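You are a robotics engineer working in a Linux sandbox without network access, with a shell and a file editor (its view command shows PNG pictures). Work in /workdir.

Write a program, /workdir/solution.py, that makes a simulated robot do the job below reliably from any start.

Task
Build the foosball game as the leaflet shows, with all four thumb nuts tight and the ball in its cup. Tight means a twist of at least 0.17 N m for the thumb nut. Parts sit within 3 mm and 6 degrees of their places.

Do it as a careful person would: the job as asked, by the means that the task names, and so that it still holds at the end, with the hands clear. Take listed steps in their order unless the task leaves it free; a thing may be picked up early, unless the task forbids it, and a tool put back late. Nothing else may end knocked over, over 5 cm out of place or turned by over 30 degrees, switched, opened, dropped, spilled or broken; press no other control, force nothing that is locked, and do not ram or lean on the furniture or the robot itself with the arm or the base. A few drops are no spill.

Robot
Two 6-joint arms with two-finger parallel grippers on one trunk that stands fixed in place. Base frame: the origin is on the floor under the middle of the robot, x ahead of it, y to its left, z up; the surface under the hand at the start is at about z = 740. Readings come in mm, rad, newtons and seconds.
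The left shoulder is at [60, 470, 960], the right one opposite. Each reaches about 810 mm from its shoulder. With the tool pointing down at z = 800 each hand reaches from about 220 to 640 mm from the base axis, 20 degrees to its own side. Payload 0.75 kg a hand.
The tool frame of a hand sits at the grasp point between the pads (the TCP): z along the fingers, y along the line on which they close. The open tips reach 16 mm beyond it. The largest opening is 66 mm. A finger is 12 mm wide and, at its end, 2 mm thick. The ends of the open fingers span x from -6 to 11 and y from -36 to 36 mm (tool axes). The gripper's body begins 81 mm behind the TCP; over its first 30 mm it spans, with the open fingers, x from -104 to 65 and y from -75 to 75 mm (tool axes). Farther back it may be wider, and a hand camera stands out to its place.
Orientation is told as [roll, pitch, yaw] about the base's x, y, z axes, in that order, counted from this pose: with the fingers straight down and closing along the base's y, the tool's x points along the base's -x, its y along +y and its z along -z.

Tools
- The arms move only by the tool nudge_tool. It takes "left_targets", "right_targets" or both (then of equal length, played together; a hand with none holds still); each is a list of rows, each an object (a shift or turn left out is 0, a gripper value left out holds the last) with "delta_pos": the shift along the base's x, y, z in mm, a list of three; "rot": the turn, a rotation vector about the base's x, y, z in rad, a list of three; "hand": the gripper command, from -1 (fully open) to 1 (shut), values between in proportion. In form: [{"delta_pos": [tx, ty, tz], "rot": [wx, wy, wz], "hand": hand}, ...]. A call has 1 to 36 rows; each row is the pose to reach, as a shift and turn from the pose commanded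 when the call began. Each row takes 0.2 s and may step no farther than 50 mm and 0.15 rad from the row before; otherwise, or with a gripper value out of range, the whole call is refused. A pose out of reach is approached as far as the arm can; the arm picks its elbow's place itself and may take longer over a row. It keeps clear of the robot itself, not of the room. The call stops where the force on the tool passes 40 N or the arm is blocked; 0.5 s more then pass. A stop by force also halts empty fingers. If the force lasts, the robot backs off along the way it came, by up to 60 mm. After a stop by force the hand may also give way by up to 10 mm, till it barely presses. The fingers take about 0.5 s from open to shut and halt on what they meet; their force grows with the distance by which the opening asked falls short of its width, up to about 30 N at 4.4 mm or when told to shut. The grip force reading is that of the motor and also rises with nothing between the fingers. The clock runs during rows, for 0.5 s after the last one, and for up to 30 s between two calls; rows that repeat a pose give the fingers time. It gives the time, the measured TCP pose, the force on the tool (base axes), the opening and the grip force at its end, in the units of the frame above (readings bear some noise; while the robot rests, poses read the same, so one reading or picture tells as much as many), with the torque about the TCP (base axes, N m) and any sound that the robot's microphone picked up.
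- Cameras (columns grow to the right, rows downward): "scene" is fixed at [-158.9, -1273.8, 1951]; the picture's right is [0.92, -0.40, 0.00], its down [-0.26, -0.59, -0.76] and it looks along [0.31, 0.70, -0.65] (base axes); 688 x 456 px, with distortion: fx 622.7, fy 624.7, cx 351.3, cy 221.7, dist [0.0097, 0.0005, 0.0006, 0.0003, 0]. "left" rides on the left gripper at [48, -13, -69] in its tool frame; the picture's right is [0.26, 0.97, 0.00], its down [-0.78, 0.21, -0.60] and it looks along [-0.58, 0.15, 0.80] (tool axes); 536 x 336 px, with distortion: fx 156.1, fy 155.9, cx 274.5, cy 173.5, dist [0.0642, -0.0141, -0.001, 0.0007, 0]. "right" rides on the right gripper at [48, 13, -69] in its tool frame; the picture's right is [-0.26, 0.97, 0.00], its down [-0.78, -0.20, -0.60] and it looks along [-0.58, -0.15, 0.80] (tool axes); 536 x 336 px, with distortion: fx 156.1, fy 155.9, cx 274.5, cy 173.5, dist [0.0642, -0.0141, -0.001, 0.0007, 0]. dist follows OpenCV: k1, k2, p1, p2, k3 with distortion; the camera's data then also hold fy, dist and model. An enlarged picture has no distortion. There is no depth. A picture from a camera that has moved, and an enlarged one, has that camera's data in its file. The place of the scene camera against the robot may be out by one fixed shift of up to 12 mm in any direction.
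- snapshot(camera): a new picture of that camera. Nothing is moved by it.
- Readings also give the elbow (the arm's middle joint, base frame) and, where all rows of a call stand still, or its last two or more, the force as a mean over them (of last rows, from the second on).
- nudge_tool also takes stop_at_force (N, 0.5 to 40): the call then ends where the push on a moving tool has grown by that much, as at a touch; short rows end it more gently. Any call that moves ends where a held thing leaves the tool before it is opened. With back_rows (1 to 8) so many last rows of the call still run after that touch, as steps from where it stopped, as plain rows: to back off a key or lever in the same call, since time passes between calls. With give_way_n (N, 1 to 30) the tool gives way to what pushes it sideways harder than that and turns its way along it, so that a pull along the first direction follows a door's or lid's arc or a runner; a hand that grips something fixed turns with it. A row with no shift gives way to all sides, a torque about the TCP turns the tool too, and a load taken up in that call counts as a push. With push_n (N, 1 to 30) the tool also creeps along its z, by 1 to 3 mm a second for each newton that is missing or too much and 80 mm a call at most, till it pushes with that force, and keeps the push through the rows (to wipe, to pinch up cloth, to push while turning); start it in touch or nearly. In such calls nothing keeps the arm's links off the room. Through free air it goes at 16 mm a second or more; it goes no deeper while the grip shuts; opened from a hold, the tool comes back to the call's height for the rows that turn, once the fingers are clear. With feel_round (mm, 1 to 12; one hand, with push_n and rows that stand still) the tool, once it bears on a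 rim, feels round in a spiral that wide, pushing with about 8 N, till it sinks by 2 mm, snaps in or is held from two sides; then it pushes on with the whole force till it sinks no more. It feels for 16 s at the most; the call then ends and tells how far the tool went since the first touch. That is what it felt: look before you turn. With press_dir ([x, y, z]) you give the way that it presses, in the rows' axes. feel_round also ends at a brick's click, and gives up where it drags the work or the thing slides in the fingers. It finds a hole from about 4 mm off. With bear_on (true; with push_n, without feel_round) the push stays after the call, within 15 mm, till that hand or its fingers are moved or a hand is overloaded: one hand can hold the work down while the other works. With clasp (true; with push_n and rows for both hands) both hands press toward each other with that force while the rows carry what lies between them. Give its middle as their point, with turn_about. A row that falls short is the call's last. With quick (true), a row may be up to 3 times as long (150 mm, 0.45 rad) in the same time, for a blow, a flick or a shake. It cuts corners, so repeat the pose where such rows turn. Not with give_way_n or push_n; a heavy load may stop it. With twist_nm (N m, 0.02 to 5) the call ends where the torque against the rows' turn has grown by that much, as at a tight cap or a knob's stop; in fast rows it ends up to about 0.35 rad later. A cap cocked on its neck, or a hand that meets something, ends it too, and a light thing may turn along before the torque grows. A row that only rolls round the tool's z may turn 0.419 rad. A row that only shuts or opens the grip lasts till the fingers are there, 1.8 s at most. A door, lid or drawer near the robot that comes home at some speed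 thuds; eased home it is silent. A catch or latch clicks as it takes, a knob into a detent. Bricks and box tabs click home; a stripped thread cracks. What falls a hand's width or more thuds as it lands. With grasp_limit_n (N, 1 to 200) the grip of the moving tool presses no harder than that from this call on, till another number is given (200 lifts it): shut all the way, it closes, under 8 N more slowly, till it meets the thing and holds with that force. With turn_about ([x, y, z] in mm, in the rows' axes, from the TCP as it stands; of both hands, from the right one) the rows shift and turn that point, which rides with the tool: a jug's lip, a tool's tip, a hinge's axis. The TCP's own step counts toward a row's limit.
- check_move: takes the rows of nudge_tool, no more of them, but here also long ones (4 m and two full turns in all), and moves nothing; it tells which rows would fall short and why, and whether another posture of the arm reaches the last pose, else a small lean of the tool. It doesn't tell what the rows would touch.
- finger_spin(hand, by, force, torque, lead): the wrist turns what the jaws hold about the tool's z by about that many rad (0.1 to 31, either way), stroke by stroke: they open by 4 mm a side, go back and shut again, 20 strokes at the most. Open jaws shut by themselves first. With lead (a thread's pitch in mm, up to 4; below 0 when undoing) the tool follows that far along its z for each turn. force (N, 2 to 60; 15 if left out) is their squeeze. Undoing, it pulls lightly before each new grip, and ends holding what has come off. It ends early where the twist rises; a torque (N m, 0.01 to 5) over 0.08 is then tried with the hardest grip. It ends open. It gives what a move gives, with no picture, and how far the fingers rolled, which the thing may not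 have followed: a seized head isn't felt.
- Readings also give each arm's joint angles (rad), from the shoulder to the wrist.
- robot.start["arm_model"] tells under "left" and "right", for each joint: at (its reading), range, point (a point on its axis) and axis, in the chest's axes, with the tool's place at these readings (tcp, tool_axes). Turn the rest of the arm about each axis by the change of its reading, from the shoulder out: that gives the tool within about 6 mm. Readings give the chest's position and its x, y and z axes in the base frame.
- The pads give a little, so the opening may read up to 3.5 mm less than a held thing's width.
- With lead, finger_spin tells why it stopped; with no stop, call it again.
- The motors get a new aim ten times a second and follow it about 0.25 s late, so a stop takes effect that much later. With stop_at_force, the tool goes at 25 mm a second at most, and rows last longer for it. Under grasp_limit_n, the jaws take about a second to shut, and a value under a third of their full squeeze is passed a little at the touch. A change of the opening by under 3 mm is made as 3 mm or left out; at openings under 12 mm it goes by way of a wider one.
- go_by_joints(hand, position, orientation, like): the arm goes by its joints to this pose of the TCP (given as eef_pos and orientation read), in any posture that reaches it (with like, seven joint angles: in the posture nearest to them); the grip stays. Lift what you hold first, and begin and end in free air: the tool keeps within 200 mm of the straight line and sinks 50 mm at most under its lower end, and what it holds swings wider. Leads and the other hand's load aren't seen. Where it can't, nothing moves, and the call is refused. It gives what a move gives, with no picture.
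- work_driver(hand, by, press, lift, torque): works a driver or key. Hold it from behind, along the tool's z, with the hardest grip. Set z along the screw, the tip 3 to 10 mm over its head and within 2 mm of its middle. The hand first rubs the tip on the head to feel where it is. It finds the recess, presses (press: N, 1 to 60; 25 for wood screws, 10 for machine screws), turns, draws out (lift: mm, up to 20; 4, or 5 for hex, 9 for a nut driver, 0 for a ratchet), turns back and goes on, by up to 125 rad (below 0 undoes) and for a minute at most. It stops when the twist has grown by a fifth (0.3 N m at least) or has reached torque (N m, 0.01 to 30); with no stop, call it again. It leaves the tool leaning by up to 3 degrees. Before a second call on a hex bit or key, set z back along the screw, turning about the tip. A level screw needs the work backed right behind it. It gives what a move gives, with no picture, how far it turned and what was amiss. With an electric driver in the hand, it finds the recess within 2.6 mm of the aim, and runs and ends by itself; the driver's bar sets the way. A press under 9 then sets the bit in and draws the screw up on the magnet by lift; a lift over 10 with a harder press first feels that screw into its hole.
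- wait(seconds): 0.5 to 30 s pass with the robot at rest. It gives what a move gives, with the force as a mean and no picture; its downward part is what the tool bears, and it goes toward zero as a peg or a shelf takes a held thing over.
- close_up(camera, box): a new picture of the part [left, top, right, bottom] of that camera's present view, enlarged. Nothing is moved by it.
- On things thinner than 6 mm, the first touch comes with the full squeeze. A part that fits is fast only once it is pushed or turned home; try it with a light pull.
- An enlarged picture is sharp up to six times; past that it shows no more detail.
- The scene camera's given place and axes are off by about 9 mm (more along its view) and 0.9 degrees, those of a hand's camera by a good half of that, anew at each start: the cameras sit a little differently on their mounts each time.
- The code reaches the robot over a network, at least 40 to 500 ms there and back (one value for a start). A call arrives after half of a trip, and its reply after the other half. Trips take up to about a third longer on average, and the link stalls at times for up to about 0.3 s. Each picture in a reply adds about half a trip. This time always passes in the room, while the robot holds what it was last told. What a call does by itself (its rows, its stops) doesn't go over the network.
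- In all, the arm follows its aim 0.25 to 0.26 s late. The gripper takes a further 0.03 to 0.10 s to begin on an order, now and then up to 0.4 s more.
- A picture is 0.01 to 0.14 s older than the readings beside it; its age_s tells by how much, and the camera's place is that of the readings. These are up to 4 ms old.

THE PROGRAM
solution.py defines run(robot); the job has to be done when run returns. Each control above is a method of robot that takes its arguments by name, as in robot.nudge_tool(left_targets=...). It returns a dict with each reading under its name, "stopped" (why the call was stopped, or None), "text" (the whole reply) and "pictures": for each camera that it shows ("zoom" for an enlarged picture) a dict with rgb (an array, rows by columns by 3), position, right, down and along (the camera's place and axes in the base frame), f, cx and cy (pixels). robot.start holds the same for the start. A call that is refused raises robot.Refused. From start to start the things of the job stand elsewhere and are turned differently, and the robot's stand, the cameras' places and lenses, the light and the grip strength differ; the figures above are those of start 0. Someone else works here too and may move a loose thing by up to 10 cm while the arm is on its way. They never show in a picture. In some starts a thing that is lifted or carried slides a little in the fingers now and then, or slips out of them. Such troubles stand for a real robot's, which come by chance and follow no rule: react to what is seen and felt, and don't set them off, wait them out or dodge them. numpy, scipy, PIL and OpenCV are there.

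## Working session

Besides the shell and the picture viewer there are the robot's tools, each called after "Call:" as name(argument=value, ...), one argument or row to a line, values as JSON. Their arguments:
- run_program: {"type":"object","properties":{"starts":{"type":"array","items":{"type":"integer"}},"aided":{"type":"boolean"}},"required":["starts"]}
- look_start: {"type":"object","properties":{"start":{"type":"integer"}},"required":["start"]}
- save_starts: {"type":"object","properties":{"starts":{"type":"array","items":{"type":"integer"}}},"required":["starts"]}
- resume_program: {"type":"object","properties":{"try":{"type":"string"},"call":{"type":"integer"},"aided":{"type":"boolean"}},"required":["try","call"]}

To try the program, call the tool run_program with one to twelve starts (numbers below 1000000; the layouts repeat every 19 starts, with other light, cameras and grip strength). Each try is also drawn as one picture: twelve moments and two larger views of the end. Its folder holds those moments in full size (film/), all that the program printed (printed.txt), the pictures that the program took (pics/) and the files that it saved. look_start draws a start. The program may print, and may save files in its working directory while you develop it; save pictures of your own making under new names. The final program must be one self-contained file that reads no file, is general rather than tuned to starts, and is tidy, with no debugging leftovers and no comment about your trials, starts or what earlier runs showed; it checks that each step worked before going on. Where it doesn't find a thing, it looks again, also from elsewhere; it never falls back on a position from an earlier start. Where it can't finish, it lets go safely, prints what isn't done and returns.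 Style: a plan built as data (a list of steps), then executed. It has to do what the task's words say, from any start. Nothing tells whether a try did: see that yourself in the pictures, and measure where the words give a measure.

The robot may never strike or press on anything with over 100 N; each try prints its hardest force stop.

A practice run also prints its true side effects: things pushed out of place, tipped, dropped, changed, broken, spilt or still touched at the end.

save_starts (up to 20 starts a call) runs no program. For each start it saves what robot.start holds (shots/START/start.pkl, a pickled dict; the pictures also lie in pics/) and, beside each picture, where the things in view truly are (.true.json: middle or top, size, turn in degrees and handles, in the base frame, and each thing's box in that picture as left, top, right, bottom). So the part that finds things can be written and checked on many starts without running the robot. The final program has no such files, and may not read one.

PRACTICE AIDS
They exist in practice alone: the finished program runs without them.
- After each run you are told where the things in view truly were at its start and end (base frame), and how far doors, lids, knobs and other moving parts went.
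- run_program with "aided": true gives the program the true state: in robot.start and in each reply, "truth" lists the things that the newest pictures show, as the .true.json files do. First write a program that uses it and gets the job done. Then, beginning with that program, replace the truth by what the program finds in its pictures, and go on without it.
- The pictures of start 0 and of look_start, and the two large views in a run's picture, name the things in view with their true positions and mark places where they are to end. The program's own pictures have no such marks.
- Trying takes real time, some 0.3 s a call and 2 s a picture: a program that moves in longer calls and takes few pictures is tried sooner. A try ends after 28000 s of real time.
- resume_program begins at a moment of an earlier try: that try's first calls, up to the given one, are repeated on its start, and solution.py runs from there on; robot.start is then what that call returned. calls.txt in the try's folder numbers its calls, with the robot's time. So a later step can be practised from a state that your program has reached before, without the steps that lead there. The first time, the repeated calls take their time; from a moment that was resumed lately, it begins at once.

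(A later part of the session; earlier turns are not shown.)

```bash
cd /workdir; ls; wc -l src/*
```

```text
dev
pics
runs
shots
solution.py
src
start0
   131 src/a_geometry.py
   164 src/b_solids.py
   112 src/c_parts.py
   116 src/d_kinds.py
   246 src/e_vision.py
   223 src/f_finding.py
    63 src/g_kinematics.py
   269 src/h_arm.py
   106 src/i_calibration.py
   160 src/j_table.py
   147 src/k_legs.py
   145 src/l_station.py
   227 src/m_scout.py
   375 src/n_hands.py
   147 src/o_builder.py
  2631 total
```

```bash
cd /workdir/src; cat a_geometry.py b_solids.py c_parts.py d_kinds.py
```

```text
"""Builds the table-top foosball game of the leaflet.

Every part is known as a small 3D model. The hand cameras fit these models to
the edges in their pictures, which tells where things lie and where the hands
truly are. The job is a list of steps (PLAN); each is planned from what is seen,
carried out and checked. Lengths are in mm, poses are 4 x 4 matrices.
"""
import functools
import itertools
import math

import cv2
import numpy as np
from scipy.ndimage import distance_transform_edt, maximum_filter1d
from scipy.spatial import ConvexHull
from scipy.spatial.transform import Rotation

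# ---------------------------------------------------------------- poses

EX, EY, EZ = np.eye(3)
DOWN = np.diag([-1.0, 1.0, -1.0])
DEG = math.pi / 180


def unit(v):
    v = np.asarray(v, float)
    return v / np.maximum(np.linalg.norm(v, axis=-1, keepdims=True), 1e-12)


def norm(v):
    return float(np.linalg.norm(v))


def wrap(angle):
    return (angle + math.pi) % (2 * math.pi) - math.pi


def turn(vector):
    """The rotation matrix of a rotation vector."""
    return cv2.Rodrigues(np.asarray(vector, float))[0]


def turn_vector(matrix):
    return Rotation.from_matrix(matrix[:3, :3]).as_rotvec()


def swing(a, b):
    """The shortest rotation that takes direction a to direction b."""
    axis = np.cross(a, b)
    if norm(axis) < 1e-9 and np.dot(a, b) < 0:
        return turn(math.pi * unit(np.cross(a, [0.3, 0.5, 0.8])))
    return turn(unit(axis) * math.atan2(norm(axis), np.dot(a, b)))


def pose(position=(0, 0, 0), rotation=None):
    result = np.eye(4)
    result[:3, 3] = position
    if rotation is not None:
        result[:3, :3] = rotation
    return result


def flat_pose(x, y, z, yaw=0.0):
    return pose((x, y, z), turn(EZ * yaw))


def inverse(p):
    return pose(-p[:3, :3].T @ p[:3, 3], p[:3, :3].T)


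def apply(p, points):
    return np.asarray(points, float) @ p[:3, :3].T + p[:3, 3]


def shifted(p, shift):
    return pose(p[:3, 3] + shift, p[:3, :3])


def moved(p, twist):
    """The pose turned about its own origin by twist[:3] and shifted by twist[3:]."""
    return pose(p[:3, 3] + twist[3:], turn(twist[:3]) @ p[:3, :3])


def difference(a, b):
    """The twist that moves pose b to pose a."""
    return np.r_[turn_vector(a[:3, :3] @ b[:3, :3].T), a[:3, 3] - b[:3, 3]]


def between(a, b, share):
    return moved(a, difference(b, a) * share)


def yaw_of(p):
    return math.atan2(p[1, 0] - p[0, 1], p[0, 0] + p[1, 1])


def levelled(p, height=None):
    """The pose with its z upright; its x keeps its heading."""
    return flat_pose(*p[:2, 3], p[2, 3] if height is None else height, math.atan2(p[1, 0], p[0, 0]))


def turns_from(poses, p):
    """By what angle each of some poses is turned against a pose."""
    return np.arccos(np.clip(((poses[..., :3, :3] * p[:3, :3]).sum((-1, -2)) - 1) / 2, -1, 1))


def grid(*axes):
    """All combinations of these coordinates, as rows."""
    return np.stack(np.meshgrid(*axes, indexing="ij"), -1).reshape(-1, len(axes)).astype(float)


def block(low, high):
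    """The eight corners of a box."""
    return grid(*zip(low, high))


def spins(count):
    """Evenly spaced turns about z, as poses."""
    return np.array([flat_pose(0, 0, 0, 2 * math.pi * k / count) for k in range(count)])


def spread(turns, shifts, axes=None, about=(0, 0, 0)):
    """The covariance of a twist: standard turns (degrees) and shifts along given axes.

    The turns are about the point that lies at the offset `about` from the pose's origin.
    """
    axes = np.eye(3) if axes is None else axes[:3, :3]
    w = (axes * np.broadcast_to(turns, 3) * DEG).T
    v = (axes * np.broadcast_to(shifts, 3)).T
    modes = np.block([[w, np.cross(about, w)], [np.zeros((3, 3)), v]])
    return modes.T @ modes

# ---------------------------------------------------------------- solids

COLOURS = {
    "table": (146, 94, 57), "wood": (150, 95, 52), "board": (156, 122, 72), "pitch": (48, 100, 44),
    "red": (165, 48, 42), "blue": (64, 97, 155), "white": (230, 220, 203), "black": (50, 47, 43),
    "rail": (54, 66, 48), "steel": (150, 143, 133), "brass": (150, 108, 30), "yellow": (202, 165, 43),
    "skin": (225, 170, 130), "finger": (54, 52, 50), "net": (165, 155, 140), "hole": (16, 15, 14), "bore": (16, 15, 14)}
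MATERIAL = {name: index for index, name in enumerate(COLOURS)}
FACES = 26
SAMPLE_STEP = 1.5
CORNER, SIDE, RING, LINE = range(4)


class Solid:
    """A convex piece: its planes, and samples of the edges that a picture may show of it.

    An edge sample is a row: point, tangent, two normals, radius of the rounding, kind, number.
    """

    def __init__(self, material, corners, normals, edges):
        self.material = MATERIAL[material]
        self.corners = np.asarray(corners, float)
        normals = np.resize(normals, (FACES, 3))
        self.planes = np.c_[normals, (self.corners @ normals.T).max(0)]
        self.centre = (self.corners.min(0) + self.corners.max(0)) / 2
        self.radius = np.linalg.norm(self.corners - self.centre, axis=1).max()
        self.edges = np.vstack(edges)


def edge_rows(points, tangent, first, second, radius, kind):
    count = len(points)
    vectors = [np.broadcast_to(v, (count, 3)) for v in (tangent, first, second)]
    return np.column_stack([points, *vectors, np.full(count, radius), np.full(count, kind),
                            np.arange(count) - count // 2])


def straight_edge(a, b, first, second, radius, kind):
    a, b = np.asarray(a, float), np.asarray(b, float)
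    length = norm(b - a)
    count = int((length - 2 * radius * (kind == CORNER)) / SAMPLE_STEP)
    along = (np.arange(max(count, 0)) - (count - 1) / 2) * SAMPLE_STEP
    return edge_rows((a + b) / 2 + along[:, None] * unit(b - a), unit(b - a), first, second, radius, kind)


def around(radius):
    angles = np.linspace(0, 2 * math.pi, max(12, 4 * int(math.pi * radius / SAMPLE_STEP / 2)), endpoint=False)
    return np.cos(angles)[:, None], np.sin(angles)[:, None]


def hull(material, corners, rounding=0.0):
    corners = np.asarray(corners, float)
    shell = ConvexHull(corners)
    normals = shell.equations[:, :3]
    edges = []
    for face, neighbours in enumerate(shell.neighbors):
        for other in neighbours:
            if other > face and normals[face] @ normals[other] < 0.999:
                a, b = corners[np.intersect1d(shell.simplices[face], shell.simplices[other])]
                edges.append(straight_edge(a, b, normals[face], normals[other], rounding, CORNER))
    return Solid(material, corners, np.unique(normals.round(6), axis=0), edges)


def box(material, xs, ys, zs, rounding=0.0):
    return hull(material, list(itertools.product(xs, ys, zs)), rounding)


def cylinder(material, a, b, radius, rounding=0.0, rims=True):
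    a, b = np.asarray(a, float), np.asarray(b, float)
    axis = unit(b - a)
    u, v = swing(EZ, axis).T[:2]
    angles = np.linspace(0, 2 * math.pi, FACES - 2, endpoint=False)[:, None]
    ring = np.cos(angles) * u + np.sin(angles) * v
    edges = [straight_edge(a + rounding * axis, b - rounding * axis, side * axis, axis, radius, SIDE)
             for side in (-1, 1)]
    cos, sin = around(radius)
    out = cos * u + sin * v
    for end, normal in ((a, -axis), (b, axis)) if rims else ():
        edges.append(edge_rows(end + radius * out, np.cross(axis, out), out, normal, rounding, CORNER))
    return Solid(material, np.vstack([a + radius * ring, b + radius * ring]), np.vstack([ring, axis, -axis]), edges)


def sphere(material, centre, radius):
    out = unit([p for p in itertools.product((-1, 0, 1), repeat=3) if any(p)])
    cos, sin = around(radius)
    rim = edge_rows(np.tile(centre, (len(cos), 1)), EZ, cos * EX + sin * EY, EZ, radius, RING)
    return Solid(material, np.asarray(centre) + radius * out, out, [rim])


def painted_line(points, width):
    return np.vstack([straight_edge(a, b, EZ, EZ, width, LINE) for a, b in zip(points, points[1:])])


def painted_circle(centre, radius, width):
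    cos, sin = around(radius)
    return edge_rows(centre + radius * (cos * EX + sin * EY), cos * EY - sin * EX, EZ, EZ, width, LINE)


class Shape:
    """A rigid thing made of solids."""

    def __init__(self, solids, lines=()):
        self.planes = np.array([s.planes for s in solids])
        self.centres = np.array([s.centre for s in solids])
        self.radii = np.array([s.radius for s in solids])
        self.materials = np.array([s.material for s in solids])
        self.corners = np.vstack([s.corners for s in solids])
        self.edges = np.vstack([s.edges for s in solids] + list(lines))
        self.low, self.high = self.corners.min(0), self.corners.max(0)
        self.middle, self.reach = (self.low + self.high) / 2, np.linalg.norm(self.corners, axis=1).max()
        self.slender = np.ptp(self.corners[:, 0]) > 4 * np.ptp(self.corners[:, 1:], axis=0).max()

    def cast(self, origin, rays):
        """For unit rays from an origin: the distance, material and normal of the first hit."""
        offsets = self.centres - origin
        along = rays @ offsets.T
        ray, solid = np.nonzero((offsets ** 2).sum(1) - along ** 2 < self.radii ** 2)
        room = (self.planes[..., 3] - self.planes[..., :3] @ origin)[solid]
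        slope = np.einsum("nfk,nk->nf", self.planes[solid, :, :3], rays[ray])
        meet = room / np.where(np.abs(slope) < 1e-9, 1e-9, slope)
        entries = np.where(slope <= -1e-9, meet, -np.inf)
        face, enter = entries.argmax(1), entries.max(1)
        hit = np.nonzero((enter < np.where(slope > -1e-9, meet, np.inf).min(1)) & (enter > 0))[0]
        hit = hit[np.argsort(-enter[hit])]
        distance, material, normal = np.full(len(rays), np.inf), np.zeros(len(rays), int), np.zeros((len(rays), 3))
        distance[ray[hit]] = enter[hit]
        material[ray[hit]] = self.materials[solid[hit]]
        normal[ray[hit]] = self.planes[solid[hit], face[hit], :3]
        return distance, material, normal

    def clearance(self, points, limit):
        """How far each point lies outside the shape, up to a limit."""
        result = np.full(len(points), float(limit))
        near = np.nonzero(((points > self.low - limit) & (points < self.high + limit)).all(1))[0]
        squares = ((points[near, None] - self.centres) ** 2).sum(2)
        point, solid = np.nonzero(squares < (self.radii + limit) ** 2)
        planes = self.planes[solid]
        outside = np.einsum("nfk,nk->nf", planes[..., :3], points[near[point]]) - planes[..., 3]
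        np.minimum.at(result, near[point], outside.max(1))
        return result


def cast(bodies, origin, rays):
    """First hits of rays among (shape, pose) pairs; what misses them all counts as table."""
    distance, material = np.full(len(rays), np.inf), np.full(len(rays), MATERIAL["table"])
    normal, owner = np.tile(EZ, (len(rays), 1)), np.full(len(rays), -1)
    for index, (shape, place) in enumerate(bodies):
        offset = place[:3, 3] - origin
        near = np.nonzero(offset @ offset - (rays @ offset) ** 2 < shape.reach ** 2)[0]
        if len(near):
            d, m, n = shape.cast(-offset @ place[:3, :3], rays[near] @ place[:3, :3])
            closer = d < distance[near]
            near = near[closer]
            distance[near], material[near], owner[near] = d[closer], m[closer], index
            normal[near] = n[closer] @ place[:3, :3].T
    return distance, material, normal, owner


def from_above(shape, place, points):
    """The height and material of a shape over points (x, y); -inf where it is not."""
    eye = np.r_[points.mean(0), 2e5]
    rays = unit(np.c_[points, np.full(len(points), place[2, 3])] - eye)
    distance, material, _ = shape.cast(apply(inverse(place), eye), rays @ place[:3, :3])
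    return eye[2] + distance * rays[:, 2], material


# ---------------------------------------------------------------- the parts

TABLE = 740.0
BOARD = 8.0
WALL_TOP, PITCH_LEVEL, POCKET_FLOOR, ROD_LEVEL, CUP_FLOOR = 82.0, 28.0, 25.0, 73.7, 56.4
STUD, STUD_TOP, PIN_TOP = (70.0, 79.0), 103.0, 91.0
RAIL_HEIGHT, RAIL_TOP, BALL_RADIUS = 12.0, 94.0, 9.0
SIDES = (-1, 1)


def cabinet_shape():
    """x runs to the blue end, the cup hangs on the -y side, the origin is on the table."""
    top, pitch = WALL_TOP, PITCH_LEVEL
    solids = [box("pitch", (-135.3, 135.3), (-73, 73), (24, pitch)), box("wood", (-135, 135), (-73, 73), (16, 24)),
              box("wood", (-13.3, 13.3), (-111.7, -108.2), (53, 63.5), 0.6),
              box("wood", (-13.3, 13.3), (-88.5, -84), (53, 63.5), 0.6),
              box("wood", (-13.3, 13.3), (-111.7, -84), (53, CUP_FLOOR), 0.6)]
    lines = [painted_line([(0, -73, pitch), (0, 73, pitch)], 1.2), painted_circle(EZ * pitch, 24, 1.2)]
    cuts = [-147] + [x + s * 4.35 for x in (-105, -35, 35, 105) for s in SIDES] + [147]
    for s in SIDES:
        wall = (s * 72.9, s * 85)
        solids += [box("wood", (-147, 147), wall, (15.6, 70.6), 1.0),
                   box("red" if s < 0 else "blue", (s * 102.45, s * 135.3), (-29.4, 29.4), (27, pitch + 0.05)),
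                   box("wood", (s * 135, s * 174.4), (-33.3, 33.3), (18, POCKET_FLOOR), 1.0),
                   box("wood", (s * 168.5, s * 174.4), (-33.3, 33.3), (23, 33.6), 1.0),
                   box("wood", (s * 9.8, s * 13.3), (-111.7, -84), (53, 63.5), 0.6)]
        for a, b in zip(cuts[::2], cuts[1::2]):
            profile = ((a, 68), (b, 68), (a, top - 2.2), (b, top - 2.2), (a + 2.2, top), (b - 2.2, top))
            solids.append(hull("wood", [(x, y, z) for y in wall for x, z in profile], 0.5))
        lines.append(painted_line([(s * x, y, pitch) for x, y in
                                   ((135, 46.65), (83.7, 46.65), (83.7, -46.65), (135, -46.65))], 1.2))
        for t in SIDES:
            stud = np.array([s * STUD[0], t * STUD[1], 0])
            solids += [box("wood", (s * 134.8, s * 147), (t * 27.7, t * 76), (15.6, top), 1.0),
                       box("wood", (s * 145, s * 174.4), (t * 27.5, t * 33.3), (23, 33.6), 1.0),
                       box("wood", (s * 122, s * 147), (t * 60, t * 85), (0, 16), 1.0),
                       cylinder("steel", stud + EZ * (top - 1), stud + EZ * STUD_TOP, 3.05, 1.0),
                       cylinder("brass", (s * 141, t * 43, top - 1), (s * 141, t * 43, PIN_TOP), 2.55, 2.0)]
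    return Shape(solids, lines)


def goal_shape():
    """Open toward -x."""
    solids = [box("white", (-16, 16), (-27, 27), heights, 0.6) for heights in ((0, 3), (47, 50))]
    solids.append(box("net", (14, 15.5), (-24, 24), (3, 47)))
    for s in SIDES:
        solids.append(box("net", (-13, 13), (s * 25, s * 26.5), (3, 47)))
        solids += [box("white", (t * 13, t * 16), (s * 24, s * 27), (1, 49), 0.6) for t in SIDES]
    return Shape(solids)


def nut_shape():
    return Shape([cylinder("black", EZ * 4.8, EZ * 16, 12.2, 0.2), cylinder("brass", EZ * 0, EZ * 4.8, 7.7, 0.2),
                  cylinder("hole", EZ * -0.05, EZ * 16.05, 3.25)])


def bar_shape(colour):
    """Along x."""
    solids = [box(colour, (-54, 54), (-8, 8), (0, 10.8), 0.8), cylinder("steel", (-33, 0, 19.5), (33, 0, 19.5), 1.2)]
    for s in SIDES:
        solids += [box(colour, (s * 30.8, s * 34.8), (-2.6, 2.6), (10, 25), 0.6),
                   cylinder("bore", (s * 43, 0, -0.05), (s * 43, 0, 10.85), 3.0)]
    solids += [cylinder("white", (x - 3.9, 0, 19.5), (x + 3.9, 0, 19.5), 5, 3.8) for x in range(-18, 19, 9)]
    return Shape(solids)


def rail_shape():
    return Shape([box("rail", (-147, 147), (-9, 9), (0, RAIL_HEIGHT), 0.8)]
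                 + [cylinder("bore", (s * STUD[0], 0, -0.05), (s * STUD[0], 0, RAIL_HEIGHT + 0.05), 3.4) for s in SIDES])


def rod_shape(colour, men):
    """Along x with the handle at -x; the origin is on the axis, between the bumpers."""
    solids = [cylinder("steel", EX * -107, EX * 111, 3.25, 0.3), cylinder(colour, EX * -159, EX * -107, 8.3, 1.5)]
    solids += [cylinder("black", EX * (s * 54.2), EX * (s * 60.6), 6.55, 1.0) for s in SIDES]
    for x in men:
        solids += [box(colour, (x - 8.75, x + 8.75), (-5.8, 5.8), (-13.5, 8.1), 2.0),
                   box("white", (x - 7, x + 7), (-5.05, 5.05), (-24.3, -12.5), 1.5),
                   box(colour, (x - 4.45, x + 4.45), (-3.6, 3.6), (-37.5, -23.5), 1.0),
                   box("black", (x - 4.9, x + 4.9), (-4.25, 4.25), (-41.8, -37.1), 1.0), sphere("skin", (x, 0, 14.3), 6)]
    return Shape(solids)


def tray_shape():
    solids = [box("board", (-160, 160), (-109, 109), (0, BOARD), 0.5), box("board", (124, 146), (-51, -29), (7, 13), 0.5)]
    solids += [box("board", (s * 89, s * 101), (33, 98), (7, 16), 0.5) for s in SIDES]
    solids += [cylinder("board", (x, y, 7), (x, y, 20), 2.2) for x in (-128, -83) for y in (-12, -68)]
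    return Shape(solids)


def rack_shape():
    return Shape([box("board", (-160, 160), (-108, 108), (0, BOARD), 0.5)]
                 + [box("board", (s * 71, s * 81), (-100, 100), (7, 61), 0.5) for s in SIDES])


def leaflet_shape():
    """It faces -x and leans back on a flat foot; the origin is under its lower edge."""
    return Shape([hull("white", [(x + d, y, z) for x, z in ((0, 1), (140, 266)) for y in (-210, 210) for d in (0, 4)]),
                  box("net", (4, 190), (-210, 210), (0, 2))])


def finger_shape(margin=0.0):
    """The finger on the +y side, with its tip's inner face at y = 0."""
    m = margin
    return Shape([hull("finger", [(x, y, 16 + m) for x in (-2.2 - m, 7.6 + m) for y in (-m, 1.7 + m)]
                       + [(x, y, -44) for x in (-21.4 - m, 20.5 + m) for y in (4.7 - m, 25 + m)])])


CABINET = cabinet_shape()
FINGER, FINGER_SHADOW = finger_shape(), finger_shape(1.5)


class Kind:
    """What is known of one sort of thing.

    key: the colour that gives it away. rests: the directions in it that may point up.
    twins: in how many turns about z it is the same. grips: point, closing line, width, cost.
    gates: on its way down to its place, at which height which points must be how well aimed.
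    marks: points of which the camera should see one while the thing is held.
    rolls: by how much it may be turned about x when it is put in its place.
    play: how far off along x, y and z it may seem when it is in its place.
    square: it is large and stands level on the table, about square to the robot.
    """

    def __init__(self, name, shape, key, count=1, rests=(EZ,), twins=1, grips=(), gates=(), marks=(),
                 rolls=(0,), play=2.3, square=False):
        self.name, self.shape, self.key, self.count, self.square = name, shape, MATERIAL[key], count, square
        self.rests, self.twins, self.play = unit(rests), spins(twins), play
        self.grips, self.gates, self.marks = grips, gates, marks
        self.bulk = grid(*(np.linspace(a, b, int((b - a) / 20) + 2) for a, b in zip(shape.low, shape.high)))
        self.rolls = np.array([pose(rotation=turn(EX * roll * DEG)) for roll in rolls])

    def resting(self, up):
        """Its pose on a level at height 0 with this direction up."""
        rotation = swing(up, EZ)
        return pose(-EZ * (self.shape.corners @ rotation[2]).min(), rotation)


class Thing:
    """One thing on the table, at the pose where it was last seen."""

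    def __init__(self, kind, place):
        self.kind, self.pose = kind, place

    @property
    def body(self):
        return self.kind.shape, self.pose

    @property
    def middle(self):
        return apply(self.pose, self.kind.shape.middle)

    def corners(self, margin=0.0):
        return apply(self.pose, block(self.kind.shape.low - margin, self.kind.shape.high + margin))


def rod_kind(colour, role):
    men = (0,) if role == "keeper" else (-34, 34)
    places = (-40, -30, -20, 22) if role == "keeper" else (-14, -5, 5, 14)
    grips = [(EX * x, turn(EX * roll * DEG) @ EY, 7, 0.015 * abs(x + 20)) for x in places for roll in range(0, 180, 15)]
    return Kind(f"{colour} {role} rod", rod_shape(colour, men), colour, rests=(EZ, EY, -EY), grips=grips,
                gates=[(11.3, [(s * 79, 0, 0, 1, 3.0) for s in SIDES] + [(0, 0, 1, 0, 1.5)])],
                rolls=range(-30, 31, 15), play=(2.3, 4, 4))


def bar_kind(colour):
    grips = [((x, 0, 7), EY, 16, 0.02 * abs(x)) for x in range(-24, 25, 12)] + [((0, 0, 12), EZ, 24.5, 1.0)]
    return Kind(f"{colour} score bar", bar_shape(colour), colour, rests=(EZ, (0, 1, 0.2)), twins=2, grips=grips,
                gates=[(9.0, [(s * 43, 0, 1, 1, 1.5) for s in SIDES])])


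GOAL = Kind("goal", goal_shape(), "white", 2, (EZ, EY, EX),
            grips=[((x, 0, 44), EY, 54, 0.02 * abs(x)) for x in (-8, 0, 5, 9)]
            + [((0, y, 46), EX, 32, 0.5 + 0.02 * abs(y)) for y in (-12, 0, 12)],
            gates=[(57.0, [(-11, 0, 0, 1, 0.8), (-16, 0, 0, 1, 0.8)]),
                   (8.6, [(16, s * 27, 1, 0, 0.9) for s in SIDES] + [(16, 0, 0, 1, 0.7)])])
RODS = {(colour, role): rod_kind(colour, role) for colour in ("red", "blue") for role in ("keeper", "forward")}
RAIL = Kind("rail", rail_shape(), "rail", 2, twins=2,
            grips=[((x, 0, 7), EY, 18, 0.0005 * x * x) for x in range(-52, 53, 13)],
            marks=[(s * STUD[0], 0, RAIL_HEIGHT) for s in SIDES],
            gates=[(21.0, [(s * STUD[0], 0, 1, 1, 1.2) for s in SIDES])])
NUT = Kind("thumb nut", nut_shape(), "black", 4, (EZ, (0.74, 0, 0.67), EX, -EZ), 24,
           grips=[(EZ * 10.4, EY, 24, 0.0)], gates=[(3.0, [(0, 0, 1, 1, 0.85)])])
BARS = {colour: bar_kind(colour) for colour in ("red", "blue")}
BALL = Kind("ball", Shape([sphere("yellow", (0, 0, 0), BALL_RADIUS)]), "yellow", twins=24, grips=[((0, 0, 0), EY, 18, 0.0)])
FRAME = Kind("cabinet", CABINET, "pitch")
LEAFLET = Kind("leaflet", leaflet_shape(), "white", square=True)
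TRAY = Kind("tray", tray_shape(), "board", square=True)
RACK = Kind("rack", rack_shape(), "board", square=True)
PARTS = [RAIL, *BARS.values(), *RODS.values(), GOAL, NUT, BALL]
PIN = Kind("pin", Shape([cylinder("steel", EZ * -9, EZ * 0, 2.8), cylinder("wood", EZ * -20, EZ * -9, 30)]), "steel", twins=24,
           grips=[(EZ * z, EY, 5.5, 0.0) for z in (0.3, -1.5)])
PINS = np.array([(s * x, t * y, z) for x, y, z in ((*STUD, STUD_TOP), (141, 43, PIN_TOP)) for s in SIDES for t in SIDES])


# ---------------------------------------------------------------- the plan

class Step:
    """Puts a thing in its seat, given in the cabinet's frame. Steps of one stage may go in any order.

    The thing is let go `above` its seat; a screwed thing is then turned down and tightened.
    """

    def __init__(self, stage, title, kind, seat, above=0.0, screwed=False):
        self.stage, self.title, self.kind, self.above, self.screwed = stage, title, kind, above, screwed
        self.seat = flat_pose(*seat[:3], seat[3] * DEG)
        self.release = shifted(self.seat, EZ * above)


PLAN = [
    Step(1, "goal at the red end", GOAL, (-151.8, 0, POCKET_FLOOR, 180)),
    Step(1, "goal at the blue end", GOAL, (151.8, 0, POCKET_FLOOR, 0)),
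    Step(2, "red keeper rod", RODS["red", "keeper"], (-105, 0, ROD_LEVEL, 90)),
    Step(2, "red forward rod", RODS["red", "forward"], (35, 0, ROD_LEVEL, 90)),
    Step(3, "blue keeper rod", RODS["blue", "keeper"], (105, 0, ROD_LEVEL, -90)),
    Step(3, "blue forward rod", RODS["blue", "forward"], (-35, 0, ROD_LEVEL, -90)),
    Step(4, "rail on the cup's side", RAIL, (0, -STUD[1], WALL_TOP, 0)),
    Step(4, "rail on the plain side", RAIL, (0, STUD[1], WALL_TOP, 0)),
    Step(5, "nut at the red end, cup's side", NUT, (-STUD[0], -STUD[1], RAIL_TOP, 0), above=6.0, screwed=True),
    Step(5, "nut at the blue end, cup's side", NUT, (STUD[0], -STUD[1], RAIL_TOP, 0), above=6.0, screwed=True),
    Step(5, "nut at the red end, plain side", NUT, (-STUD[0], STUD[1], RAIL_TOP, 0), above=6.0, screwed=True),
    Step(5, "nut at the blue end, plain side", NUT, (STUD[0], STUD[1], RAIL_TOP, 0), above=6.0, screwed=True),
    Step(6, "red score bar", BARS["red"], (-141, 0, WALL_TOP, 90)),
    Step(6, "blue score bar", BARS["blue"], (141, 0, WALL_TOP, 90)),
    Step(7, "ball in its cup", BALL, (0, -98.3, CUP_FLOOR + BALL_RADIUS, 0), above=5.0),
]
```

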